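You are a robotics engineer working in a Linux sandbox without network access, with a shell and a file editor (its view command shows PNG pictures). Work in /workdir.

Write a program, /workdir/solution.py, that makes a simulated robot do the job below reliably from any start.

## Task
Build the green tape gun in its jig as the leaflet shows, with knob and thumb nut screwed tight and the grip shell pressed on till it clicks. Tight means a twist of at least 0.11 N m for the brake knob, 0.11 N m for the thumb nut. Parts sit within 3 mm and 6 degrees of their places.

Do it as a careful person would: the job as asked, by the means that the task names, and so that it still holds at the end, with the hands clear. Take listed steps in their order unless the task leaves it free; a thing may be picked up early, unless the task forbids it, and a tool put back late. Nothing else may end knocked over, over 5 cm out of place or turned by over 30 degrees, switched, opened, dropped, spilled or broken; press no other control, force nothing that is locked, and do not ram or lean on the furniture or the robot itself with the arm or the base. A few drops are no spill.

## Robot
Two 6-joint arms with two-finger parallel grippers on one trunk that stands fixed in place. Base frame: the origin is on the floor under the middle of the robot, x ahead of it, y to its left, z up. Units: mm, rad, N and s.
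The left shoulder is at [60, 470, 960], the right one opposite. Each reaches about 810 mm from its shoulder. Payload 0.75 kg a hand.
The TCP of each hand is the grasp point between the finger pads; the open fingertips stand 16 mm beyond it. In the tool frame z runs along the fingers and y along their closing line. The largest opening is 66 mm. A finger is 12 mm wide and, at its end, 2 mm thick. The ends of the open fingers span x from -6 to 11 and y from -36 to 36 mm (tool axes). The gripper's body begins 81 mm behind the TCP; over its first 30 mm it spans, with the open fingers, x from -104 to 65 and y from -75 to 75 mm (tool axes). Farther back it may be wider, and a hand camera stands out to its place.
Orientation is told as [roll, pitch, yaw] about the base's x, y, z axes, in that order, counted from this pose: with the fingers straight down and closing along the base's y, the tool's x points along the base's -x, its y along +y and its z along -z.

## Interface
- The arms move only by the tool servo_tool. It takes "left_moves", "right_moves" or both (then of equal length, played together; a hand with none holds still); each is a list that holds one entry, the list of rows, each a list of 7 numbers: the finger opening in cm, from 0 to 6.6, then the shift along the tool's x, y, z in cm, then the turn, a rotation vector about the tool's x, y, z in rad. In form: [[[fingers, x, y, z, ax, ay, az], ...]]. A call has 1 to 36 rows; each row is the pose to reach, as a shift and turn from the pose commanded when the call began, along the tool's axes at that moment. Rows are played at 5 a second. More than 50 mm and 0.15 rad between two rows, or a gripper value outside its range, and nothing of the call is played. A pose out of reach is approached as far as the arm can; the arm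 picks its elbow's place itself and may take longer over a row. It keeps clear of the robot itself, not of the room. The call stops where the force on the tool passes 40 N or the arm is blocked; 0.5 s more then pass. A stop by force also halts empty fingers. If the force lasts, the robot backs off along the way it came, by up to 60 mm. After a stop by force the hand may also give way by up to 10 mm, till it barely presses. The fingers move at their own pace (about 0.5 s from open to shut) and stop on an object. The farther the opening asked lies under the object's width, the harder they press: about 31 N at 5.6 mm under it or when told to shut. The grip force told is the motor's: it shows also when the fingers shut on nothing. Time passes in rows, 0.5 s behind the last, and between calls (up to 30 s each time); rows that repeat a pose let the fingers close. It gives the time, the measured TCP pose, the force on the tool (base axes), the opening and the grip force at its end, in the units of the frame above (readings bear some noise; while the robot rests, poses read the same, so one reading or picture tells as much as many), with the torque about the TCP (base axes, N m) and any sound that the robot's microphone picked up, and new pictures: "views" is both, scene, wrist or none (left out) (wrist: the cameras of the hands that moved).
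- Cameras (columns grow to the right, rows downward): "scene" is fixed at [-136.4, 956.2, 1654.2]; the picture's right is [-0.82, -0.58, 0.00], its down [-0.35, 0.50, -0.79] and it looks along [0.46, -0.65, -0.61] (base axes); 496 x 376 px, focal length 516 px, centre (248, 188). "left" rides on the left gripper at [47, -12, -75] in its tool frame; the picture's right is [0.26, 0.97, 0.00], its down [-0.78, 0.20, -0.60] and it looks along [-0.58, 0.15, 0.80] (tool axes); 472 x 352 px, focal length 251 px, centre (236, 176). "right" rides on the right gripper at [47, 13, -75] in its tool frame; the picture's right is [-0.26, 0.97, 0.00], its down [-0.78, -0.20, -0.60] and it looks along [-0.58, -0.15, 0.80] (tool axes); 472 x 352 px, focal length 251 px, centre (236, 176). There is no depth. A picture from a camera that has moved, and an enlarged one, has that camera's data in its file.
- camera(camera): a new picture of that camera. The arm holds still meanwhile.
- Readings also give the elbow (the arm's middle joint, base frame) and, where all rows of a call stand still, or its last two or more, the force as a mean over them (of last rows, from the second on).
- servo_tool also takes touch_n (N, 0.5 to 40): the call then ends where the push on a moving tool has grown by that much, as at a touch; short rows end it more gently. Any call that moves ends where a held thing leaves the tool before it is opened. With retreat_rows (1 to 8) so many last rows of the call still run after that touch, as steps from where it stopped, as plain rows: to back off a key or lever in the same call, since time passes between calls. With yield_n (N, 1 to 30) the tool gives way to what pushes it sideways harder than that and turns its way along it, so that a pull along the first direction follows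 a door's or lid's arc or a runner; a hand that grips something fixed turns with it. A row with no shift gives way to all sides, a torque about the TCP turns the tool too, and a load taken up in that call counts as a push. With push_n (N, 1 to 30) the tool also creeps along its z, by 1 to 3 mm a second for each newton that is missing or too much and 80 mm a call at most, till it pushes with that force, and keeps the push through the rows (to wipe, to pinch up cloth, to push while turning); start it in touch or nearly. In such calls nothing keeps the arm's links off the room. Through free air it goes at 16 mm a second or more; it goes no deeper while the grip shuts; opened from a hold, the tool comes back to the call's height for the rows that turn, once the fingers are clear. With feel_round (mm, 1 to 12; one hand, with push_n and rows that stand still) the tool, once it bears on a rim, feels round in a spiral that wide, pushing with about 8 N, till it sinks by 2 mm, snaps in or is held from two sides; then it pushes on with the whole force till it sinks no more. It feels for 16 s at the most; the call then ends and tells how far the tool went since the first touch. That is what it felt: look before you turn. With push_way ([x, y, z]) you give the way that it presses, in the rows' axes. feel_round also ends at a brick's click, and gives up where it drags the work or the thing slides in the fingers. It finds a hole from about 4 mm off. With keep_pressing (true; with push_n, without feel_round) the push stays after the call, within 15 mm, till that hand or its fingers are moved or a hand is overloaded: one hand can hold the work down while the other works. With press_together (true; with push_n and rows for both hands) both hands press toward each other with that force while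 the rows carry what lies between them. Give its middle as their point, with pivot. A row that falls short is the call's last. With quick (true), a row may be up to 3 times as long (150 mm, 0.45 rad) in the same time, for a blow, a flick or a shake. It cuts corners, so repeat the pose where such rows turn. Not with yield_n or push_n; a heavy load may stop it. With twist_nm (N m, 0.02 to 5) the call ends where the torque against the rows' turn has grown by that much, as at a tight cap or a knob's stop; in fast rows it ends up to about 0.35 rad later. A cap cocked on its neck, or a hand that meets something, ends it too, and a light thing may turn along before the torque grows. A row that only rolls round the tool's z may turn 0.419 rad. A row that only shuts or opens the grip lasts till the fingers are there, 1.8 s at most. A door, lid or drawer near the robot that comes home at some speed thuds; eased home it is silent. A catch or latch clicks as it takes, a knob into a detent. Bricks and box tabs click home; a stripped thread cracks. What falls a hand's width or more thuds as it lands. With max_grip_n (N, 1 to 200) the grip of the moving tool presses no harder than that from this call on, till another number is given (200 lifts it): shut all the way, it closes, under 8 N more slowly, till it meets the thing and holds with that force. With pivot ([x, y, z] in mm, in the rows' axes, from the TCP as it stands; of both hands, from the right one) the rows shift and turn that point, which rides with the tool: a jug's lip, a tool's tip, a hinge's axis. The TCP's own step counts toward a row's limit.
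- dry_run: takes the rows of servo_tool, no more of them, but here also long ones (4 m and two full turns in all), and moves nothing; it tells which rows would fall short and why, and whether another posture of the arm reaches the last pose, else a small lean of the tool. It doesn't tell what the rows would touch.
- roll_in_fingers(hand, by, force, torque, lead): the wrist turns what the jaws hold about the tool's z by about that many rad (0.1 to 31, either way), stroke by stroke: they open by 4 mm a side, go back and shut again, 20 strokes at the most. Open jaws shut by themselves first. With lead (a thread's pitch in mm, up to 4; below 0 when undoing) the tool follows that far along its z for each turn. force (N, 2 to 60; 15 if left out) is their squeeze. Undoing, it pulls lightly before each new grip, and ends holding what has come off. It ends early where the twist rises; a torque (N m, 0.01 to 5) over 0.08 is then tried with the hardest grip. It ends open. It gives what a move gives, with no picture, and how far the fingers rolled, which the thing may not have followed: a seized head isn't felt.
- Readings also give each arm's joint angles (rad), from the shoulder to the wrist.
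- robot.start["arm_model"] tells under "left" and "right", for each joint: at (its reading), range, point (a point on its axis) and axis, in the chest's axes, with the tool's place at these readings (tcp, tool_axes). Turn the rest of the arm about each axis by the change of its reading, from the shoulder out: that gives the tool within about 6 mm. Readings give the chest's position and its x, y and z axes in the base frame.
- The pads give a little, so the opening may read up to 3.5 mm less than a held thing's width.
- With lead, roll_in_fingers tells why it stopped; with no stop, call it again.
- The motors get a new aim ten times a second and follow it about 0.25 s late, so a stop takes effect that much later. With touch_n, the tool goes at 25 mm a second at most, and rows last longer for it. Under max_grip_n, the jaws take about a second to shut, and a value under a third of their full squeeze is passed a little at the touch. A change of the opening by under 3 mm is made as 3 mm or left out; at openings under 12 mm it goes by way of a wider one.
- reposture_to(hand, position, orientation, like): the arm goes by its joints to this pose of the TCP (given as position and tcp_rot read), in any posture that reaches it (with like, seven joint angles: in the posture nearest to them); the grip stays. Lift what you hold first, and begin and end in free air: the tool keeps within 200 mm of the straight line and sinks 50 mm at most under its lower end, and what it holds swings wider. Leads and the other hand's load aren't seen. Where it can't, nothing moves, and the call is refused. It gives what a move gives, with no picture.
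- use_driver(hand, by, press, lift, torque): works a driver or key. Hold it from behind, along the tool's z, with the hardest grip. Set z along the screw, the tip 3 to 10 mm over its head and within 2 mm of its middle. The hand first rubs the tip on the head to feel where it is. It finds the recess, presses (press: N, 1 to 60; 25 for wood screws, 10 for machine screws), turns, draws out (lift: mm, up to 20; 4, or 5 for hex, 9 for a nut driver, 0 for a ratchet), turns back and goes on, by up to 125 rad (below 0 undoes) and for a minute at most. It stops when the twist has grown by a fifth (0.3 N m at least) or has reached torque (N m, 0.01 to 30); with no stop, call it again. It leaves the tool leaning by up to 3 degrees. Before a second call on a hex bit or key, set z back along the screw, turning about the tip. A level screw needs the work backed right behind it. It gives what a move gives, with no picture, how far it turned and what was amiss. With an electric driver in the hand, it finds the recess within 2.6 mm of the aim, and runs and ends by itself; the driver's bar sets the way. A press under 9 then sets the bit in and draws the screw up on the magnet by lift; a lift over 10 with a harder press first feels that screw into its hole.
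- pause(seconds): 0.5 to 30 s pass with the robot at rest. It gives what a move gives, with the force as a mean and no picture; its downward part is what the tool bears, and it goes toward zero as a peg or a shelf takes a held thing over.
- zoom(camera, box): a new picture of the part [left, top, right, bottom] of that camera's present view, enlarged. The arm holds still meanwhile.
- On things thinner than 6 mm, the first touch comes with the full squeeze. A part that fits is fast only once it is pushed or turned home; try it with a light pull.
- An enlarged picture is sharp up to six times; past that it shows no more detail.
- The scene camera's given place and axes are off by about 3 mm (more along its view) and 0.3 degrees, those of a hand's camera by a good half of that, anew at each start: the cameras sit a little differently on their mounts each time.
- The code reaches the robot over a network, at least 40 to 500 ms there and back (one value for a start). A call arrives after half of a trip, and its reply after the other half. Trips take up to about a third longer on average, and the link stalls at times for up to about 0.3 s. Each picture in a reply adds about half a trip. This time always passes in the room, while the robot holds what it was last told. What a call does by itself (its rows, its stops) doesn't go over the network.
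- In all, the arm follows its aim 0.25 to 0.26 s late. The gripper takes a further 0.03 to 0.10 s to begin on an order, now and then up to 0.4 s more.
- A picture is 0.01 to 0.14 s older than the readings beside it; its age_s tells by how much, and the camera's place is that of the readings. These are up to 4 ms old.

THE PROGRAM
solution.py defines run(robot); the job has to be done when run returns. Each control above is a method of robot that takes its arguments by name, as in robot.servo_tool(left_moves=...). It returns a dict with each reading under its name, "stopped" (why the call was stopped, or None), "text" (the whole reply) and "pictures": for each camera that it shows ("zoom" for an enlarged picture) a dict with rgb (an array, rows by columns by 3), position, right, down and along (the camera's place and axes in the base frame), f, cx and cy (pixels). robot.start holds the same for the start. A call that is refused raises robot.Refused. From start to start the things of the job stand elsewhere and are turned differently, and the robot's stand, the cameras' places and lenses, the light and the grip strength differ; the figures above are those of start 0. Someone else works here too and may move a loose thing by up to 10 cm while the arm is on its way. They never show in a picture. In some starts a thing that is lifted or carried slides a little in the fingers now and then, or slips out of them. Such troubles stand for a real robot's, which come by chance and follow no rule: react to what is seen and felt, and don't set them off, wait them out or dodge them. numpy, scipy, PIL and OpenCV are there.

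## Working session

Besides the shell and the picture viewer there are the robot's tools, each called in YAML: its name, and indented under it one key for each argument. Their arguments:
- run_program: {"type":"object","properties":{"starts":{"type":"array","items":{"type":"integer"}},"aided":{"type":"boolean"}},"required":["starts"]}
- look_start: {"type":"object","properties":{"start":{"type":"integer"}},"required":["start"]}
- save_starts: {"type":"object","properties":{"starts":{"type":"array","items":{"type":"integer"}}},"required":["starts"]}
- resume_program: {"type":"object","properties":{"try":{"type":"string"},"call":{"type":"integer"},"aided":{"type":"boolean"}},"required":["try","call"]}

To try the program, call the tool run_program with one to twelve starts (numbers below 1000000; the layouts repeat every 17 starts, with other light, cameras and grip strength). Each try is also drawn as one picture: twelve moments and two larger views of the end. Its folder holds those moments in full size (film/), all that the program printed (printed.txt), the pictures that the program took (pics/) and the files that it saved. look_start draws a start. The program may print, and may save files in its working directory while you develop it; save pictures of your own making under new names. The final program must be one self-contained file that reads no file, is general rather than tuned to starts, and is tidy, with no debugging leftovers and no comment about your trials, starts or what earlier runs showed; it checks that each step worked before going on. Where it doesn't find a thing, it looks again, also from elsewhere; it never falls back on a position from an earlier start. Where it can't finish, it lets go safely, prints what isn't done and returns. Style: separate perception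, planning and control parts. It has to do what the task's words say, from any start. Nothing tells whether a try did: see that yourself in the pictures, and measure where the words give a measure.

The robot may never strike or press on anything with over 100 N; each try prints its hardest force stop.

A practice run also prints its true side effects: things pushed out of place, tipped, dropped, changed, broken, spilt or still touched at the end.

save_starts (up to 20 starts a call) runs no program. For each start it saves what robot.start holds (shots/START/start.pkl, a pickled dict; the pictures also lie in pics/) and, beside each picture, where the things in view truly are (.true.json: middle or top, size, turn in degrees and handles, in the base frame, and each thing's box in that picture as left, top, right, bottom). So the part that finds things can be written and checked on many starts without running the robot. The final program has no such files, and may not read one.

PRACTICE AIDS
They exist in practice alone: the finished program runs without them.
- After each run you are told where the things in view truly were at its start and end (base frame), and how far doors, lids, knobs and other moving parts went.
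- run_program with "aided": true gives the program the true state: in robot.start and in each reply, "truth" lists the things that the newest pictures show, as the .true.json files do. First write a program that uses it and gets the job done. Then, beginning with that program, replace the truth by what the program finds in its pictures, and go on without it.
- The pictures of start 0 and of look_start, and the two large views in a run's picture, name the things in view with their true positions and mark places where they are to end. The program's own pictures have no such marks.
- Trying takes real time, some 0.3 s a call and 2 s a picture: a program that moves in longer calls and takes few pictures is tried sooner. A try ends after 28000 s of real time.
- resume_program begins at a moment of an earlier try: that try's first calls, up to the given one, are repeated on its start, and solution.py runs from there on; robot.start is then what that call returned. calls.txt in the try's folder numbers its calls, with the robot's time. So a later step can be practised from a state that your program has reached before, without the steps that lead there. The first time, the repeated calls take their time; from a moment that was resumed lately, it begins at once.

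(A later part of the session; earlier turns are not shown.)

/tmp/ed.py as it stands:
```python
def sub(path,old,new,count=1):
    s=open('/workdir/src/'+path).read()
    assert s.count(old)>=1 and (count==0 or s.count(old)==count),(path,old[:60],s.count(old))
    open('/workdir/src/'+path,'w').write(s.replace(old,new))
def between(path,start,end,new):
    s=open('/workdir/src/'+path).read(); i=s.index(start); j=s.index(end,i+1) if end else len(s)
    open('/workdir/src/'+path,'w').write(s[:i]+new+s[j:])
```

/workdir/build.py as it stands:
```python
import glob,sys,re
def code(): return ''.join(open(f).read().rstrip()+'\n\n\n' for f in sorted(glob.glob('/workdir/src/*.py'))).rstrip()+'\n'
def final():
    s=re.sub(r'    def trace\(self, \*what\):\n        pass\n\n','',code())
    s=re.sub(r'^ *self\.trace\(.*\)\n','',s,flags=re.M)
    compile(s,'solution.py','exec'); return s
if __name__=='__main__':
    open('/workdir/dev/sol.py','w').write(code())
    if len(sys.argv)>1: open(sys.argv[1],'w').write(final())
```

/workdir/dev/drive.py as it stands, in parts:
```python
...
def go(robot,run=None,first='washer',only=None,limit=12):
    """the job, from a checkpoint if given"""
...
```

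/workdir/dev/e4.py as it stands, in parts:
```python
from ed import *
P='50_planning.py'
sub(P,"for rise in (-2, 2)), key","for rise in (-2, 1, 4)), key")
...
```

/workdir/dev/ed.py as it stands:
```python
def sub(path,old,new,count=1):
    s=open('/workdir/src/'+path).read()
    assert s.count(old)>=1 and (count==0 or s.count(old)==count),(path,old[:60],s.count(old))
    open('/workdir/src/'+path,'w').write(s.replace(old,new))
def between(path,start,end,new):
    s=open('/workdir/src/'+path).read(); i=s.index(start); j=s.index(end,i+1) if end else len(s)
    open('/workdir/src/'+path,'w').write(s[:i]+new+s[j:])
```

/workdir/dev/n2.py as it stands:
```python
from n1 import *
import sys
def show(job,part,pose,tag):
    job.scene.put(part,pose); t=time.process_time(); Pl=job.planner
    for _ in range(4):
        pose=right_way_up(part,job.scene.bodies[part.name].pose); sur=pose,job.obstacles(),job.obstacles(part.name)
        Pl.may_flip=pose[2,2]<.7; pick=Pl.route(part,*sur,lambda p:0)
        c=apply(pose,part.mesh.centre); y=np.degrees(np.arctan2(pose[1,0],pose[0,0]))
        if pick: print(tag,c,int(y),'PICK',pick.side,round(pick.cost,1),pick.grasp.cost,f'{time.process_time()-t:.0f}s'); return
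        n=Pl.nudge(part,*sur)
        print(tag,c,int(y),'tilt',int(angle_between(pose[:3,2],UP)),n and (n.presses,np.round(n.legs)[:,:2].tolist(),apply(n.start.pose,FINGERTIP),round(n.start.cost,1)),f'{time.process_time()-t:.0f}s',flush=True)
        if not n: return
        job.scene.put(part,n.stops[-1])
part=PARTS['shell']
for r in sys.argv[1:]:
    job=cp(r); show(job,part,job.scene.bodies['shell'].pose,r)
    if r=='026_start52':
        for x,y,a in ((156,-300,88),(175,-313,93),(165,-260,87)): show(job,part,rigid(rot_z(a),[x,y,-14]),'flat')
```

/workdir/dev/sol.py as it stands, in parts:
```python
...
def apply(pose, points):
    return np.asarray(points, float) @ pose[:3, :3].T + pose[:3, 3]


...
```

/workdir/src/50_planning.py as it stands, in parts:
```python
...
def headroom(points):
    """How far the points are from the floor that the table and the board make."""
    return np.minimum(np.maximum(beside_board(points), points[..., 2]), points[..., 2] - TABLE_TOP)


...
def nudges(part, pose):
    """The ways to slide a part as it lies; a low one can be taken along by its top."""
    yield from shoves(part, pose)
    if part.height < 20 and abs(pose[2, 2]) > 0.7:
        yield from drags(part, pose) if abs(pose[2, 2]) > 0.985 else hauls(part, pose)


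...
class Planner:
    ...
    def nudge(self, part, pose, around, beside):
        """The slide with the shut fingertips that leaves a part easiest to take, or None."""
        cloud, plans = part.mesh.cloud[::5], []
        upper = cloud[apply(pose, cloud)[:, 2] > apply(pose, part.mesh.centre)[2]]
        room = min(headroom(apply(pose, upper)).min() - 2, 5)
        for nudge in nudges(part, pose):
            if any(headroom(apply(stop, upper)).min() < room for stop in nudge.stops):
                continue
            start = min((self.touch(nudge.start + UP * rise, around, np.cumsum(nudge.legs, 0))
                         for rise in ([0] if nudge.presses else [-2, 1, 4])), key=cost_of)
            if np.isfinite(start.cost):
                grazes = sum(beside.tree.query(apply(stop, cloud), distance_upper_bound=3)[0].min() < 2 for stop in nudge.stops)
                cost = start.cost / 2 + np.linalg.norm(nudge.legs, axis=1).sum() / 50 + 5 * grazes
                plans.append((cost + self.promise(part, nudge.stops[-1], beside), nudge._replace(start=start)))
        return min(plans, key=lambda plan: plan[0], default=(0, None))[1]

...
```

```bash
cd /workdir/dev && python3 - <<'E'
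from ed import *
P='50_planning.py'
sub(P,'''        cloud, plans = part.mesh.cloud[::5], []
        upper = cloud[apply(pose, cloud)[:, 2] > apply(pose, part.mesh.centre)[2]]
        room = min(headroom(apply(pose, upper)).min() - 2, 5)
        for nudge in nudges(part, pose):
            if any(headroom(apply(stop, upper)).min() < room for stop in nudge.stops):
                continue
''','''        def room(place):
            points = apply(place, cloud)
            return headroom(points[points[:, 2] > points[:, 2].mean()]).min()

        cloud, plans = part.mesh.cloud[::5], []
        for nudge in nudges(part, pose):
            if min(map(room, nudge.stops)) < min(room(pose) - 2, 4):
                continue
''')
E
cd .. && python3 build.py && cd dev && OMP_NUM_THREADS=1 python3 n2.py 026_start52 024_start35 023_start39; cd ..; cat > solution.py <<'E'
import sys
sys.path.insert(0,'/workdir/dev')
from drive import *
def run(robot):
    go(robot,only=['shell'],limit=8)
E
sed -n 505,530p runs/034_start70/calls.txt | tr '\n' ' '; grep -n "\[5[0-3][0-9] " -A1 runs/034_start70/trace.txt | cut -c1-260
```

```text
026_start52 [ 138.6 -310.9    3. ] 102 tilt 22 (True, [[-69.0, -40.0]], array([ 121.4, -264.9,   24.4]), np.float64(6.1)) 20s
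026_start52 [ 106.4 -314.1    7.1] 158 PICK right 1.7 0.0 22s
flat [ 155.8 -300.    -6.9] 88 tilt 0 (True, [[0.0, -100.0], [-70.0, 0.0]], array([ 154.7, -336.7,    6.3]), np.float64(5.8)) 24s
flat [ 115.8 -412.6   -6.9] 37 PICK right 2.3 0.0 29s
flat [ 174.8 -313.    -6.9] 93 tilt 0 (True, [[0.0, -200.0], [-35.0, 0.0]], array([ 173.1, -276.3,    6.3]), np.float64(6.1)) 32s
flat [ 168.1 -499.9   -6.9] 142 PICK right 4.9 1.5 34s
flat [ 164.8 -260.    -6.9] 87 tilt 0 (True, [[0.0, -200.0], [-70.0, 0.0]], array([ 166.9, -223.3,    6.3]), np.float64(6.2)) 22s
flat [ 110.1 -462.3   -6.9] 109 PICK right 2.3 0.3 23s
024_start35 [ 138.3 -310.5    2.3] 101 tilt 19 (True, [[-69.0, -40.0]], array([ 121.2, -264.1,   22.6]), np.float64(6.0)) 30s
024_start35 [ 106.2 -314.1    7.1] 157 PICK right 1.7 0.3 33s
023_start39 [ 143.8 -291.9    1.4] -84 tilt 22 (True, [[-69.0, -40.0]], array([ 131.5, -243.6,   20.5]), np.float64(6.2)) 24s
023_start39 [ 115.9 -297.5    7.1] -26 PICK right 4.6 1.5 34s
505 1065.6 s servo_tool 506 1067.6 s servo_tool 507 1069.7 s servo_tool 508 1069.8 s camera 509 1070.0 s zoom 510 1070.4 s camera 511 1070.6 s zoom 512 1074.1 s servo_tool 513 1075.8 s servo_tool 514 1075.9 s camera 515 1076.1 s zoom 516 1076.6 s camera 517 1076.9 s zoom 518 1087.4 s servo_tool 519 1090.6 s servo_tool 520 1091.3 s reposture_to 521 1092.9 s servo_tool 522 1094.0 s reposture_to 523 1099.0 s servo_tool 524 1102.7 s servo_tool 525 1104.5 s servo_tool 526 1111.3 s servo_tool 527 1113.6 s servo_tool 528 1113.7 s camera 529 1113.9 s zoom 530 1114.4 s camera 221:[504 1061s] held nut v52 sup 0.69 sc 4.4 [-34.8  26.3  82.4] tilt 0 ([-35, 25, 82], 0, -10) n4 in [ 3.6  0.3 14.6] w 23.0
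222:[504 1061s] line up nut [2.5 0.  3. ] 0.5
223:[511 1070s] held nut v53 sup 0.70 sc 4.6 [-32.   25.6  88.3] tilt 0 ([-32, 25, 88], 1, -10) n4 in [ 4.4 -0.  13.1] w 23.0
224:[511 1070s] line up nut [-0.3  0.8 -2.9] 0.2
225:[513 1076s] lower nut 0 [-0.2 -0.2  0.3] [-0.8  0.5  2.9]
226:[517 1076s] held nut v54 sup 0.48 sc 3.5 [-32.   25.6  73.8] tilt 4 ([-33, 25, 74], 0, -10) n4 in [ 4.2  0.  13.5] w 23.0
227-   <519 servo_tool> right hand out of reach, approached as far as the arm can: row 12 (row 12: the arm would meet the other arm; short by 6.0 mm and 0.017 rad)
--
231:[521 1093s] move nut left seat
232:[531 1114s] held nut v55 sup 0.67 sc 3.7 [-32.3  24.8  90.4] tilt 1 ([-32, 24, 90], 0, 19) n4 in [ 4.2  0.  13.5] w 23.0
233:[531 1114s] line up nut [-0.9  1.4 -4.9] 0.8
234:[536 1126s] lower nut 0 [-0.1 -0.3  1.3] [ 0.7 -0.4  0.5]
235-[540 1126s] held nut v56 sup 0.70 sc 4.1 [-32.6  25.8  77.6] tilt 0 ([-33, 25, 77], 1, 19) n4 in [ 4.5  0.  13. ] w 23.0
```

run_program:
  starts: [18,35,69,103,31,48,65,22]
  aided: true

```text
start 18: the program ran to its end; ended at 323 s after 146 calls; force stops 0; side effects: none; picture: runs/036_start18/film.png
truly, at the start (base frame, mm): felt washer middle [480.0, 125.0, 765.0], turned -90.0 degrees; tape hub middle [379.0, 100.0, 770.0], turned -76.0 degrees; red tape roll middle [692.0, 273.0, 774.0], turned -171.0 degrees; rubber roller middle [492.0, -235.0, 780.0], turned -96.0 degrees; guide roller middle [557.0, -212.0, 780.0], turned -115.0 degrees; tape wiper middle [528.0, -381.0, 759.0], turned -111.0 degrees; cheek plate middle [580.0, -305.0, 765.0], turned -90.0 degrees; brake knob middle [575.0, 109.0, 762.0], turned -15.0 degrees; thumb nut middle [393.0, -13.0, 746.0], turned -29.0 degrees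; grip shell middle [692.0, -360.0, 759.0], turned 102.0 degrees; tape gun board middle [555.0, -50.0, 757.0], turned -90.0 degrees; tape gun frame middle [564.0, -61.0, 793.0], turned -90.0 degrees
truly, at the end (base frame, mm): felt washer middle [480.0, 125.0, 765.0], turned -90.0 degrees; tape hub middle [379.0, 100.0, 770.0], turned -76.0 degrees; red tape roll middle [692.0, 273.0, 774.0], turned -171.0 degrees; rubber roller middle [492.0, -235.0, 780.0], turned -96.0 degrees; guide roller middle [557.0, -212.0, 780.0], turned -115.0 degrees; tape wiper middle [529.0, -381.0, 759.0], turned -110.0 degrees; cheek plate middle [583.0, -306.0, 765.0], turned -108.0 degrees; brake knob middle [575.0, 109.0, 762.0], turned -15.0 degrees; grip shell middle [595.0, -123.0, 790.0], turned -90.0 degrees
truly, parts that move: orange gun brake knob turns from 0 (shut) to 180 (open) degrees: 0 at the start, 0 to 0 on the way, 0 at the end; orange gun hub turns from 0 (shut) to 360 (open) degrees: -0 at the start, -0 to -0 on the way, -0 at the end; orange gun tape guide turns from 0 (shut) to 38 (open) degrees: -0.2 at the start, -0.2 to -0.2 on the way, -0.2 at the end; orange gun roller turns from 0 (shut) to 360 (open) degrees: -0 at the start, -0 to -0 on the way, -0 at the end
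LEFT [] calls 146 cpu 133

start 35: the program crashed; ended at 215 s after 91 calls; force stops 0; side effects: gun grip is still touched; picture: runs/036_start35/film.png
truly, at the start (base frame, mm): felt washer middle [480.0, 125.0, 765.0], turned -90.0 degrees; tape hub middle [379.0, 100.0, 770.0], turned -76.0 degrees; red tape roll middle [692.0, 273.0, 774.0], turned -171.0 degrees; rubber roller middle [492.0, -235.0, 780.0], turned -96.0 degrees; guide roller middle [557.0, -212.0, 780.0], turned -115.0 degrees; tape wiper middle [528.0, -381.0, 759.0], turned -111.0 degrees; cheek plate middle [580.0, -305.0, 765.0], turned -90.0 degrees; brake knob middle [575.0, 109.0, 762.0], turned -15.0 degrees; thumb nut middle [393.0, -13.0, 746.0], turned -29.0 degrees; grip shell middle [692.0, -360.0, 759.0], turned 102.0 degrees; tape gun board middle [555.0, -50.0, 757.0], turned -90.0 degrees; tape gun frame middle [564.0, -61.0, 793.0], turned -90.0 degrees
truly, at the end (base frame, mm): felt washer middle [480.0, 125.0, 765.0], turned -90.0 degrees; tape hub middle [379.0, 100.0, 770.0], turned -76.0 degrees; red tape roll middle [692.0, 273.0, 774.0], turned -171.0 degrees; rubber roller middle [492.0, -235.0, 780.0], turned -96.0 degrees; guide roller middle [557.0, -212.0, 780.0], turned -115.0 degrees; tape wiper middle [528.0, -381.0, 759.0], turned -110.0 degrees; cheek plate middle [582.0, -304.0, 765.0], turned -99.0 degrees; brake knob middle [575.0, 109.0, 762.0], turned -15.0 degrees; thumb nut middle [393.0, -13.0, 746.0], turned -29.0 degrees; grip shell middle [480.0, 94.0, 922.0], turned 2.0 degrees; tape gun board middle [555.0, -50.0, 757.0], turned -90.0 degrees; tape gun frame middle [564.0, -61.0, 793.0], turned -90.0 degrees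; tape gun leaflet middle [826.0, -33.0, 873.0], turned -88.0 degrees
truly, parts that move: orange gun brake knob turns from 0 (shut) to 180 (open) degrees: 0 at the start, 0 to 0 on the way, 0 at the end; orange gun hub turns from 0 (shut) to 360 (open) degrees: -0 at the start, -0 to -0 on the way, -0 at the end; orange gun tape guide turns from 0 (shut) to 38 (open) degrees: -0.2 at the start, -0.2 to -0.2 on the way, -0.2 at the end; orange gun roller turns from 0 (shut) to 360 (open) degrees: -0 at the start, -0 to -0 on the way, -0 at the end
().fit(part)
           ~~~~~~~~~~~^^^^^^
  File "/workdir/dev/sol.py", line 2877, in fit
    if self.step(part):
       ~~~~~~~~~^^^^^^
  File "/workdir/dev/drive.py", line 41, in step
    return super().step(part)
           ~~~~~~~~~~~~^^^^^^
  File "/workdir/dev/sol.py", line 2861, in step
    self.pass_on(holders[0])
    ~~~~~~~~~~~~^^^^^^^^^^^^
  File "/workdir/dev/sol.py", line 2624, in pass_on
    {"seat": self.seat, "hand over": self.hand_over, "set down": self.set_down}[move[0]](arm, move[1])
    ~~~~~~~~~~~~~~~~~~~~~~~~~~~~~~~~~~~~~~~~~~~~~~~~~~~~~~~~~~~~~~~~~~~~~~~~~~~~~~~~~~~~^^^^^^^^^^^^^^
  File "/workdir/dev/sol.py", line 2655, in hand_over
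    self.see_held(taker)
    ~~~~~~~~~~~~~^^^^^^^
  File "/workdir/dev/sol.py", line 2528, in see_held
    match = self.examine(arm, arm.part, arm.pose @ arm.held,
                         lambda *seen: measure_held(arm.part, arm.pose, arm.held, arm.width, *seen), 2, also)
  File "/workdir/dev/sol.py", line 2509, in examine
    match = measure(shots, self.scene.others(part.name))
  File "/workdir/dev/sol.py", line 2529, in <lambda>
    lambda *seen: measure_held(arm.part, arm.pose, arm.held, arm.width, *seen), 2, also)
                  ~~~~~~~~~~~~^^^^^^^^^^^^^^^^^^^^^^^^^^^^^^^^^^^^^^^^^^^^^^^^
  File "/workdir/dev/sol.py", line 1223, in measure_held
    ranked = rank_turns(part, shots, [(pose[:3, :3], apply(pose, part.mesh.centre) + slides) for pose in poses], 2.0)
  File "/workdir/dev/sol.py", line 1076, in rank_turns
    scores = sum(colour_evidence(shot, part, turn, centres) + blur * edge_evidence(shot, part.mesh, turn, centres, blur)
                 for shot in shots)
  File "/workdir/dev/sol.py", line 1076, in <genexpr>
    scores = sum(colour_evidence(shot, part, turn, centres) + blur * edge_evidence(shot, part.mesh, turn, centres, blur)
                                                                     ~~~~~~~~~~~~~^^^^^^^^^^^^^^^^^^^^^^^^^^^^^^^^^^^^^^
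  File "/workdir/dev/sol.py", line 955, in edge_evidence
    values = shot.sweep(shot.edge_field(blur), points, centres)
  File "/workdir/dev/sol.py", line 631, in sweep
    return cv2.remap(image, x * z + np.float32(self.middle[0]), y * z + np.float32(self.middle[1]), cv2.INTER_LINEAR)
           ~~~~~~~~~^^^^^^^^^^^^^^^^^^^^^^^^^^^^^^^^^^^^^^^^^^^^^^^^^^^^^^^^^^^^^^^^^^^^^^^^^^^^^^^^^^^^^^^^^^^^^^^^^
cv2.error: OpenCV(4.12.0) /io/opencv/modules/imgproc/src/imgwarp.cpp:1703: error: (-215:Assertion failed) !_map1.empty() in function 'remap'

start 69: the program ran to its end; ended at 310 s after 137 calls; force stops 0; side effects: none; picture: runs/036_start69/film.png
truly, at the start (base frame, mm): felt washer middle [480.0, 125.0, 765.0], turned -90.0 degrees; tape hub middle [379.0, 100.0, 770.0], turned -76.0 degrees; red tape roll middle [692.0, 273.0, 774.0], turned -171.0 degrees; rubber roller middle [492.0, -235.0, 780.0], turned -96.0 degrees; guide roller middle [557.0, -212.0, 780.0], turned -115.0 degrees; tape wiper middle [528.0, -381.0, 759.0], turned -111.0 degrees; cheek plate middle [580.0, -305.0, 765.0], turned -90.0 degrees; brake knob middle [575.0, 109.0, 762.0], turned -15.0 degrees; thumb nut middle [393.0, -13.0, 746.0], turned -29.0 degrees; grip shell middle [692.0, -360.0, 759.0], turned 102.0 degrees; tape gun board middle [555.0, -50.0, 757.0], turned -90.0 degrees; tape gun frame middle [564.0, -61.0, 793.0], turned -90.0 degrees
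truly, at the end (base frame, mm): felt washer middle [480.0, 125.0, 765.0], turned -90.0 degrees; red tape roll middle [692.0, 273.0, 774.0], turned -171.0 degrees; rubber roller middle [492.0, -235.0, 780.0], turned -96.0 degrees; guide roller middle [557.0, -212.0, 780.0], turned -115.0 degrees; tape wiper middle [529.0, -381.0, 759.0], turned -110.0 degrees; cheek plate middle [582.0, -305.0, 765.0], turned -99.0 degrees; brake knob middle [575.0, 109.0, 762.0], turned -15.0 degrees; grip shell middle [596.0, -123.0, 790.0], turned -90.0 degrees
truly, parts that move: orange gun brake knob turns from 0 (shut) to 180 (open) degrees: 0 at the start, 0 to 0 on the way, 0 at the end; orange gun hub turns from 0 (shut) to 360 (open) degrees: -0 at the start, -0 to -0 on the way, -0 at the end; orange gun tape guide turns from 0 (shut) to 38 (open) degrees: -0.2 at the start, -0.2 to -0.2 on the way, -0.2 at the end; orange gun roller turns from 0 (shut) to 360 (open) degrees: -0 at the start, -0 to -0 on the way, -0 at the end
LEFT [] calls 137 cpu 127

start 103: the program ran to its end; ended at 300 s after 129 calls; force stops 0; side effects: none; picture: runs/036_start103/film.png
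truly, at the start (base frame, mm): felt washer middle [480.0, 125.0, 765.0], turned -90.0 degrees; tape hub middle [379.0, 100.0, 770.0], turned -76.0 degrees; red tape roll middle [692.0, 273.0, 774.0], turned -171.0 degrees; rubber roller middle [492.0, -235.0, 780.0], turned -96.0 degrees; guide roller middle [557.0, -212.0, 780.0], turned -115.0 degrees; tape wiper middle [528.0, -381.0, 759.0], turned -111.0 degrees; cheek plate middle [580.0, -305.0, 765.0], turned -90.0 degrees; brake knob middle [575.0, 109.0, 762.0], turned -15.0 degrees; thumb nut middle [393.0, -13.0, 746.0], turned -29.0 degrees; grip shell middle [692.0, -360.0, 759.0], turned 102.0 degrees; tape gun frame middle [564.0, -61.0, 793.0], turned -90.0 degrees; tape gun board middle [555.0, -50.0, 757.0], turned -90.0 degrees
truly, at the end (base frame, mm): felt washer middle [480.0, 125.0, 765.0], turned -90.0 degrees; tape hub middle [379.0, 100.0, 770.0], turned -76.0 degrees; red tape roll middle [692.0, 273.0, 774.0], turned -171.0 degrees; rubber roller middle [492.0, -235.0, 780.0], turned -96.0 degrees; guide roller middle [557.0, -212.0, 780.0], turned -115.0 degrees; tape wiper middle [529.0, -381.0, 759.0], turned -110.0 degrees; cheek plate middle [579.0, -305.0, 765.0], turned -91.0 degrees; brake knob middle [575.0, 109.0, 762.0], turned -15.0 degrees; thumb nut middle [393.0, -13.0, 746.0], turned -29.0 degrees; grip shell middle [596.0, -123.0, 791.0], turned -90.0 degrees; tape gun frame middle [564.0, -62.0, 793.0], turned -90.0 degrees; tape gun board middle [555.0, -50.0, 757.0], turned -90.0 degrees; tape gun leaflet middle [826.0, -33.0, 873.0], turned -88.0 degrees; orange tape gun middle [836.0, -407.0, 782.0], turned -3.0 degrees; orange gun tape guide middle [877.0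, -408.0, 786.0], turned to -0.2 degrees (shut 0.0, open 38.0); orange gun brake knob middle [794.0, -495.0, 823.0], turned to 0.0 degrees (shut 0.0, open 180.0)
truly, parts that move: orange gun brake knob turns from 0 (shut) to 180 (open) degrees: 0 at the start, 0 to 0 on the way, 0 at the end; orange gun hub turns from 0 (shut) to 360 (open) degrees: -0 at the start, -0 to -0 on the way, -0 at the end; orange gun tape guide turns from 0 (shut) to 38 (open) degrees: -0.2 at the start, -0.2 to -0.2 on the way, -0.2 at the end; orange gun roller turns from 0 (shut) to 360 (open) degrees: -0 at the start, -0 to -0 on the way, -0 at the end
LEFT ['shell'] calls 129 cpu 161

start 31: the program ran to its end; ended at 340 s after 155 calls; force stops 0; side effects: gun grip is still touched; picture: runs/036_start31/film.png
truly, at the start (base frame, mm): felt washer middle [480.0, 225.0, 765.0], turned -90.0 degrees; tape hub middle [408.0, 96.0, 781.0], turned -155.0 degrees; red tape roll middle [526.0, 396.0, 778.0], turned -57.0 degrees; rubber roller middle [495.0, -110.0, 780.0], turned -90.0 degrees; guide roller middle [535.0, -166.0, 780.0], turned 20.0 degrees; tape wiper middle [577.0, -321.0, 765.0], turned 11.0 degrees; cheek plate middle [580.0, -205.0, 765.0], turned -90.0 degrees; brake knob middle [661.0, 213.0, 762.0], turned -138.0 degrees; thumb nut middle [465.0, -297.0, 760.0], turned 81.0 degrees; grip shell middle [700.0, -288.0, 755.0], turned -102.0 degrees; tape gun frame middle [564.0, 39.0, 793.0], turned -90.0 degrees; tape gun board middle [555.0, 50.0, 757.0], turned -90.0 degrees
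truly, at the end (base frame, mm): tape hub middle [408.0, 96.0, 781.0], turned -156.0 degrees; red tape roll middle [526.0, 396.0, 778.0], turned -57.0 degrees; rubber roller middle [495.0, -110.0, 780.0], turned -90.0 degrees; guide roller middle [535.0, -166.0, 780.0], turned 20.0 degrees; tape wiper middle [577.0, -321.0, 765.0], turned 11.0 degrees; cheek plate middle [580.0, -205.0, 765.0], turned -90.0 degrees; brake knob middle [661.0, 213.0, 762.0], turned -138.0 degrees; thumb nut middle [465.0, -297.0, 760.0], turned 81.0 degrees; grip shell middle [596.0, -24.0, 800.0], turned -91.0 degrees; tape gun frame middle [564.0, 38.0, 793.0], turned -90.0 degrees; tape gun board middle [555.0, 50.0, 757.0], turned -90.0 degrees; tape gun leaflet middle [817.0, 95.0, 873.0], turned -87.0 degrees; orange tape gun middle [858.0, -306.0, 782.0], turned 2.0 degrees; orange gun tape guide middle [899.0, -303.0, 786.0], turned to -0.2 degrees (shut 0.0, open 38.0); empty tape core middle [822.0, -397.0, 783.0], turned 152.0 degrees; orange gun brake knob middle [823.0, -397.0, 823.0], turned to 0.0 degrees (shut 0.0, open 180.0)
truly, parts that move: orange gun brake knob turns from 0 (shut) to 180 (open) degrees: 0 at the start, 0 to 0 on the way, 0 at the end; orange gun hub turns from 0 (shut) to 360 (open) degrees: -0 at the start, -0 to -0 on the way, -0 at the end; orange gun tape guide turns from 0 (shut) to 38 (open) degrees: -0.2 at the start, -0.2 to -0.2 on the way, -0.2 at the end; orange gun roller turns from 0 (shut) to 360 (open) degrees: -0 at the start, -0 to -0 on the way, -0 at the end; orange gun wiper turns from -20 (shut) to 50 (open) degrees: 0 at the start, 0 to 0 on the way, 0 at the end
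shell: it did not go onto its post
shell: it did not go onto its post
shell: it did not go onto its post
LEFT ['shell'] calls 155 cpu 116

start 48: the program ran to its end; ended at 220 s after 74 calls; force stops 0; side effects: gun grip is still touched; picture: runs/036_start48/film.png
truly, at the start (base frame, mm): felt washer middle [480.0, 225.0, 765.0], turned -90.0 degrees; tape hub middle [408.0, 96.0, 781.0], turned -155.0 degrees; red tape roll middle [526.0, 396.0, 778.0], turned -57.0 degrees; rubber roller middle [495.0, -110.0, 780.0], turned -90.0 degrees; guide roller middle [535.0, -166.0, 780.0], turned 20.0 degrees; tape wiper middle [577.0, -321.0, 765.0], turned 11.0 degrees; cheek plate middle [580.0, -205.0, 765.0], turned -90.0 degrees; brake knob middle [661.0, 213.0, 762.0], turned -138.0 degrees; thumb nut middle [465.0, -297.0, 760.0], turned 81.0 degrees; grip shell middle [700.0, -288.0, 755.0], turned -102.0 degrees; tape gun board middle [555.0, 50.0, 757.0], turned -90.0 degrees; tape gun frame middle [564.0, 39.0, 793.0], turned -90.0 degrees; tape gun leaflet middle [817.0, 95.0, 873.0], turned -87.0 degrees
truly, at the end (base frame, mm): felt washer middle [480.0, 225.0, 765.0], turned -90.0 degrees; tape hub middle [408.0, 96.0, 781.0], turned -155.0 degrees; red tape roll middle [526.0, 396.0, 778.0], turned -57.0 degrees; rubber roller middle [495.0, -110.0, 780.0], turned -90.0 degrees; guide roller middle [535.0, -166.0, 780.0], turned 20.0 degrees; tape wiper middle [577.0, -321.0, 765.0], turned 11.0 degrees; cheek plate middle [580.0, -205.0, 765.0], turned -90.0 degrees; brake knob middle [661.0, 213.0, 762.0], turned -138.0 degrees; grip shell middle [438.0, -171.0, 810.0], turned 90.0 degrees; tape gun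 frame middle [564.0, 39.0, 793.0], turned -90.0 degrees; tape gun board middle [555.0, 50.0, 757.0], turned -90.0 degrees; orange tape gun middle [858.0, -306.0, 782.0], turned 2.0 degrees; orange gun brake knob middle [823.0, -397.0, 823.0], turned to 0.0 degrees (shut 0.0, open 180.0); empty tape core middle [822.0, -397.0, 783.0], turned 152.0 degrees
truly, parts that move: orange gun brake knob turns from 0 (shut) to 180 (open) degrees: 0 at the start, 0 to 0 on the way, 0 at the end; orange gun hub turns from 0 (shut) to 360 (open) degrees: -0 at the start, -0 to -0 on the way, -0 at the end; orange gun tape guide turns from 0 (shut) to 38 (open) degrees: -0.2 at the start, -0.2 to -0.2 on the way, -0.2 at the end; orange gun roller turns from 0 (shut) to 360 (open) degrees: -0 at the start, -0 to -0 on the way, -0 at the end
LEFT ['shell'] calls 74 cpu 118

start 65: the program ran to its end; ended at 244 s after 99 calls; force stops 0; side effects: none; picture: runs/036_start65/film.png
truly, at the start (base frame, mm): felt washer middle [480.0, 225.0, 765.0], turned -90.0 degrees; tape hub middle [408.0, 96.0, 781.0], turned -155.0 degrees; red tape roll middle [526.0, 396.0, 778.0], turned -57.0 degrees; rubber roller middle [495.0, -110.0, 780.0], turned -90.0 degrees; guide roller middle [535.0, -166.0, 780.0], turned 20.0 degrees; tape wiper middle [577.0, -321.0, 765.0], turned 11.0 degrees; cheek plate middle [580.0, -205.0, 765.0], turned -90.0 degrees; brake knob middle [661.0, 213.0, 762.0], turned -138.0 degrees; thumb nut middle [465.0, -297.0, 760.0], turned 81.0 degrees; grip shell middle [700.0, -288.0, 755.0], turned -102.0 degrees; tape gun board middle [555.0, 50.0, 757.0], turned -90.0 degrees; tape gun frame middle [564.0, 39.0, 793.0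], turned -90.0 degrees
truly, at the end (base frame, mm): felt washer middle [480.0, 225.0, 765.0], turned -90.0 degrees; tape hub middle [408.0, 96.0, 781.0], turned -155.0 degrees; red tape roll middle [526.0, 396.0, 778.0], turned -57.0 degrees; rubber roller middle [495.0, -110.0, 780.0], turned -90.0 degrees; guide roller middle [535.0, -166.0, 780.0], turned 20.0 degrees; tape wiper middle [577.0, -321.0, 765.0], turned 11.0 degrees; cheek plate middle [580.0, -205.0, 765.0], turned -90.0 degrees; brake knob middle [661.0, 213.0, 762.0], turned -138.0 degrees; thumb nut middle [465.0, -297.0, 760.0], turned 81.0 degrees; grip shell middle [441.0, -223.0, 770.0], turned -90.0 degrees; tape gun frame middle [564.0, 39.0, 793.0], turned -90.0 degrees; tape gun board middle [555.0, 50.0, 757.0], turned -90.0 degrees; orange tape gun middle [858.0, -306.0, 782.0], turned 2.0 degrees; orange gun brake knob middle [823.0, -397.0, 823.0], turned to 0.0 degrees (shut 0.0, open 180.0); empty tape core middle [822.0, -397.0, 783.0], turned 152.0 degrees; orange gun hub middle [823.0, -397.0, 777.0], turned to -0.0 degrees (shut 0.0, open 360.0)
truly, parts that move: orange gun brake knob turns from 0 (shut) to 180 (open) degrees: 0 at the start, 0 to 0 on the way, 0 at the end; orange gun hub turns from 0 (shut) to 360 (open) degrees: -0 at the start, -0 to -0 on the way, -0 at the end; orange gun tape guide turns from 0 (shut) to 38 (open) degrees: -0.2 at the start, -0.2 to -0.2 on the way, -0.2 at the end; orange gun roller turns from 0 (shut) to 360 (open) degrees: -0 at the start, -0 to -0 on the way, -0 at the end
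LEFT ['shell'] calls 99 cpu 119

start 22: the program ran to its end; ended at 324 s after 127 calls; force stops 0; side effects: none; picture: runs/036_start22/film.png
truly, at the start (base frame, mm): felt washer middle [430.0, 225.0, 765.0], turned -90.0 degrees; tape hub middle [362.0, 389.0, 782.0], turned -152.0 degrees; red tape roll middle [622.0, 387.0, 775.0], turned 175.0 degrees; rubber roller middle [631.0, -113.0, 780.0], turned 163.0 degrees; guide roller middle [519.0, -111.0, 780.0], turned -34.0 degrees; tape wiper middle [563.0, -313.0, 765.0], turned -24.0 degrees; cheek plate middle [530.0, -205.0, 765.0], turned -90.0 degrees; brake knob middle [619.0, 234.0, 762.0], turned 17.0 degrees; thumb nut middle [340.0, 189.0, 746.0], turned -112.0 degrees; grip shell middle [646.0, -242.0, 757.0], turned -84.0 degrees; tape gun frame middle [514.0, 39.0, 793.0], turned -90.0 degrees; tape gun board middle [505.0, 50.0, 757.0], turned -90.0 degrees
truly, at the end (base frame, mm): felt washer middle [430.0, 225.0, 765.0], turned -90.0 degrees; tape hub middle [362.0, 389.0, 782.0], turned -152.0 degrees; red tape roll middle [622.0, 387.0, 774.0], turned 175.0 degrees; rubber roller middle [631.0, -113.0, 780.0], turned 163.0 degrees; guide roller middle [519.0, -111.0, 780.0], turned -34.0 degrees; tape wiper middle [563.0, -313.0, 765.0], turned -24.0 degrees; cheek plate middle [530.0, -205.0, 765.0], turned -90.0 degrees; brake knob middle [619.0, 234.0, 762.0], turned 17.0 degrees; thumb nut middle [340.0, 189.0, 746.0], turned -112.0 degrees; grip shell middle [546.0, -23.0, 790.0], turned -90.0 degrees
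truly, parts that move: orange gun brake knob turns from 0 (shut) to 180 (open) degrees: 0 at the start, 0 to 0 on the way, 0 at the end; orange gun hub turns from 0 (shut) to 360 (open) degrees: -0 at the start, -0 to -0 on the way, -0 at the end; orange gun tape guide turns from 0 (shut) to 38 (open) degrees: -0.2 at the start, -0.2 to -0.2 on the way, -0.2 at the end; orange gun roller turns from 0 (shut) to 360 (open) degrees: -0 at the start, -0 to -0 on the way, -0 at the end
LEFT [] calls 127 cpu 178
```

```bash
cd /workdir && for s in 18 35 69 103; do echo == $s; grep -v "found\|checkpoint\|unregistered\|far " runs/036_start$s/trace.txt | cut -c1-190 | head -24; done
```

```text
== 18
[31 82s] seen shell v1 sup 0.76 sc 11.1 [ 137.2 -309.6    6.1] tilt 26 ([137, -310, 5], 25, 102) n2
[47 112s] nudged shell [array([-69.3, -40. ,   0. ])] True [  42.8 -304.6    5.5] [ 6.1  1.9 -2.3]
[53 117s] seen shell v2 sup 0.73 sc 7.0 [ 115.6 -314.2   16.7] tilt 95 ([116, -314, 16], 90, 95) n2
[56 134s] seen shell v3 sup 0.85 sc 5.3 [ 116.3 -313.3   18.1] tilt 90 ([116, -314, 16], 90, 95) n2
[60 152s] seen shell v4 sup 0.76 sc 6.8 [ 115.9 -316.4   18.7] tilt 91 ([116, -314, 16], 90, 95) n2
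[64 160s] at grasp shell right [-1.1 -0.1 -0.7] 5.6 0
[66 162s] shut shell 14.6 14.07005
[68 164s] held shell v5 sup 0.81 sc 4.7 [ 117.9 -314.7   52. ] tilt 97 ([118, -313, 51], 97, 90) n1 in [-2.7  4.4 24. ] w 13.9
[68 164s] move shell right hand over
[74 189s] offered shell v6 sup 0.67 sc 6.4 [-74.5   0.1 169.6] tilt 46 ([-76, 0, 169], 40, -12) n2 in [-4.7  1.2 26.6] w 13.9
[76 194s] at grasp shell left [-1.3 -0.9 -0.3]
[78 196s] shut shell 32.7 33
[83 200s] held shell v7 sup 0.66 sc 4.6 [-75.3   1.6 169.4] tilt 41 ([-76, 1, 169], 41, -12) n3 in [-25.3   0.2  26.7] w 32.7
[84 206s] move shell left hand over
[89 219s] offered shell v8 sup 0.77 sc 7.5 [-67.4  18.4 180.6] tilt 16 ([-68, 18, 180], 22, -75) n2 in [-25.1   1.   25.2] w 32.8
[91 224s] at grasp shell right [-1.   0.3  0.7]
[93 226s] shut shell 32.9 33
[98 229s] held shell v9 sup 0.72 sc 7.0 [-66.5  18.8 181.6] tilt 19 ([-67, 19, 181], 22, -75) n3 in [14.4 -0.6 24.3] w 32.9
[99 235s] move shell right seat
[105 246s] held shell v10 sup 0.71 sc 6.0 [ 45.  -72.2  45.2] tilt 2 ([44, -73, 45], 3, -90) n3 in [15.2  0.5 24.3] w 32.7
[105 246s] line up shell [-3.8 -0.7 -0.1] 1.9
[112 255s] held shell v11 sup 0.68 sc 6.2 [ 41.4 -73.9  42.6] tilt 1 ([40, -74, 42], 1, -90) n3 in [15.4  0.7 23.7] w 32.7
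[112 255s] line up shell [-0.1  0.9  2.5] 0.6
[117 266s] lower shell 0 [0.7 0.  2. ] [-0.8 -0.4  0.7]
== 35
[31 80s] seen shell v1 sup 0.79 sc 12.3 [ 137.1 -309.7    6.1] tilt 26 ([137, -310, 5], 25, 102) n2
[43 102s] nudged shell [array([-69.3, -40. ,   0. ])] True [  45.6 -303.2    7.4] [ 6.7  0.5 -2.4]
[49 107s] seen shell v2 sup 0.63 sc 3.7 [ 110.1 -298.7   15.6] tilt 91 ([112, -315, 16], 90, 100) n2
[52 127s] seen shell v3 sup 0.77 sc 4.1 [ 114.7 -327.6   19.9] tilt 90 ([112, -315, 16], 90, 100) n2
[55 142s] seen shell v4 sup 0.82 sc 4.7 [ 114.3 -325.3   18.5] tilt 90 ([112, -315, 16], 90, 100) n2
[60 151s] at grasp shell right [-1.7 -0.1 -0.5] 5.7 0
[62 153s] shut shell 0.0 14.087553
!! shell: the fingers missed it
[68 171s] seen shell v5 sup 0.80 sc 4.2 [ 113.7 -324.4   15.8] tilt 91 ([112, -315, 16], 90, 99) n2
[72 179s] at grasp shell right [-0.3  0.2  0.8] 6.5 0
[74 181s] shut shell 14.2 14.085209
[76 183s] held shell v6 sup 0.77 sc 2.2 [ 114.5 -324.8   48.8] tilt 99 ([112, -315, 51], 97, 102) n1 in [23.   3.7 19.2] w 14.2
[76 183s] move shell right hand over
[82 205s] offered shell v7 sup 0.60 sc 2.2 [-76.3 145.7 169.1] tilt 57 ([-76, 144, 167], 56, 1) n2 in [23.3  1.2 20.1] w 13.9
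[84 209s] at grasp shell left [-0.9 -0.9 -1. ]
[86 211s] shut shell 32.4 33
== 69
[31 84s] seen shell v1 sup 0.79 sc 11.5 [ 137.5 -309.9    5.9] tilt 26 ([137, -310, 5], 25, 102) n2
[38 99s] nudged shell [array([-69.3, -40. ,   0. ])] True [  45.1 -303.7    7.1] [ 6.1  1.5 -2.3]
[44 104s] seen shell v2 sup 0.74 sc 7.4 [ 111.9 -314.8   16.9] tilt 94 ([112, -315, 16], 90, 100) n2
[47 118s] seen shell v3 sup 0.85 sc 5.0 [ 112.5 -313.    18.3] tilt 90 ([112, -315, 16], 90, 100) n2
[50 128s] seen shell v4 sup 0.77 sc 5.2 [ 112.8 -315.8   16.2] tilt 90 ([112, -315, 16], 90, 100) n2
[52 133s] at grasp shell right [ 0.7 -0.8  1.6] 5.3 0
[54 135s] shut shell 14.1 14.098139
[56 137s] held shell v5 sup 0.78 sc 4.1 [ 112.6 -315.9   49.8] tilt 92 ([113, -315, 53], 98, 105) n1 in [-8.9 -3.5 21.7] w 13.9
[56 137s] move shell right hand over
[63 170s] offered shell v6 sup 0.77 sc 7.1 [-79.4  60.5 167.7] tilt 66 ([-79, 60, 168], 58, -45) n2 in [-8.4 -1.7 23.9] w 13.9
[71 187s] at grasp shell left [0.8 0.6 0.1]
[73 189s] shut shell 33.0 33
[78 192s] held shell v7 sup 0.77 sc 5.8 [-78.5  62.9 169. ] tilt 56 ([-79, 60, 169], 58, -46) n3 in [16.  -1.3 22. ] w 33.0
[79 200s] move shell left hand over
[84 214s] offered shell v8 sup 0.67 sc 5.6 [-84.5  89.1 181.5] tilt 8 ([-85, 89, 180], 12, -104) n2 in [17.1 -1.1 21.3] w 33.0
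[86 218s] at grasp shell right [-0.4  0.  -0.5]
[88 221s] shut shell 32.3 33
[93 224s] held shell v9 sup 0.65 sc 5.0 [-83.3  89.9 180.6] tilt 10 ([-85, 89, 180], 12, -104) n3 in [-6.7 -0.9 25.5] w 32.3
[94 230s] move shell right seat
[100 242s] held shell v10 sup 0.63 sc 4.5 [ 43.2 -74.4  47. ] tilt 1 ([41, -74, 47], 2, -89) n3 in [-6.  -1.2 25.5] w 32.3
[100 242s] line up shell [-2.   1.7 -2. ] 1.1
[106 250s] held shell v11 sup 0.63 sc 4.6 [ 41.8 -71.5  46.2] tilt 0 ([40, -72, 45], 1, -89) n3 in [-5.6 -0.8 24.5] w 32.3
[106 250s] line up shell [-0.4 -1.4 -1.2] 0.5
[109 257s] lower shell 0 [ 0.2 -0.4  1.3] [-7.2 -2.   3.3]
== 103
[31 81s] seen shell v1 sup 0.75 sc 9.7 [ 136.7 -309.9    6.6] tilt 26 ([137, -310, 5], 25, 102) n2
[38 94s] nudged shell [array([-69.3, -40. ,   0. ])] True [  48.5 -303.1   11.4] [ 7.6  1.9 -2.1]
[44 100s] seen shell v2 sup 0.67 sc 4.8 [ 137.9 -298.     9.1] tilt 25 ([152, -309, 0], 26, 95) n2
[47 118s] seen shell v3 sup 0.79 sc 9.7 [ 150.9 -310.5    1.3] tilt 27 ([152, -309, 0], 26, 95) n2
[51 150s] seen shell v4 sup 0.84 sc 2.8 [ 151.4 -309.4   -0.1] tilt 23 ([152, -309, 0], 26, 95) n2
[58 163s] nudged shell [array([-80.,   0.,   0.])] True [  62.5 -262.9    4.9] [ 7.1  0.6 -2.3]
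[64 168s] seen shell v5 sup 0.68 sc 4.7 [ 119.6 -311.9   21.9] tilt 92 ([124, -310, 16], 90, 89) n2
[67 181s] seen shell v6 sup 0.85 sc 5.2 [ 122.3 -310.3   18.6] tilt 90 ([124, -310, 16], 90, 89) n2
[71 195s] seen shell v7 sup 0.79 sc 5.6 [ 123.6 -310.5   16. ] tilt 91 ([124, -310, 16], 90, 89) n2
[73 199s] at grasp shell right [-0.8  0.9 -1.3] 5.4 0
[75 201s] shut shell 15.0 13.97974
[77 203s] held shell v8 sup 0.69 sc 3.5 [ 124.4 -312.    51.1] tilt 92 ([125, -312, 53], 91, 90) n1 in [-3.1  4.4 27.7] w 14.7
[77 203s] move shell right hand over
[82 224s] offered shell v9 sup 0.68 sc 5.4 [-75.   -1.2 166. ] tilt 44 ([-76, -2, 165], 41, 3) n2 in [-2.7  2.  30.7] w 14.3
[86 232s] at grasp shell left [-1.1  0.1 -1. ]
[88 234s] shut shell 32.2 33
[94 238s] held shell v10 sup 0.65 sc 3.5 [-75.4  -1.2 168. ] tilt 44 ([-75, -2, 166], 42, 4) n4 in [-35.5   1.8  30.9] w 32.2
[95 244s] move shell left hand over
[100 258s] offered shell v11 sup 0.76 sc 7.0 [-61.    6.  179.9] tilt 15 ([-63, 6, 180], 20, -75) n2 in [-35.8   1.   29.1] w 32.2
[102 262s] at grasp shell right [-0.5  0.9 -0.9]
[104 264s] shut shell 32.5 33
[109 268s] held shell v12 sup 0.67 sc 5.4 [-60.5   7.  180.6] tilt 16 ([-62, 7, 180], 20, -74) n3 in [13.5 -0.7 26.1] w 32.5
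[110 274s] move shell right seat
[116 285s] held shell v13 sup 0.65 sc 5.6 [ 44.7 -72.2  46.6] tilt 4 ([44, -73, 46], 4, -90) n3 in [13.9  0.5 26.4] w 32.5
```

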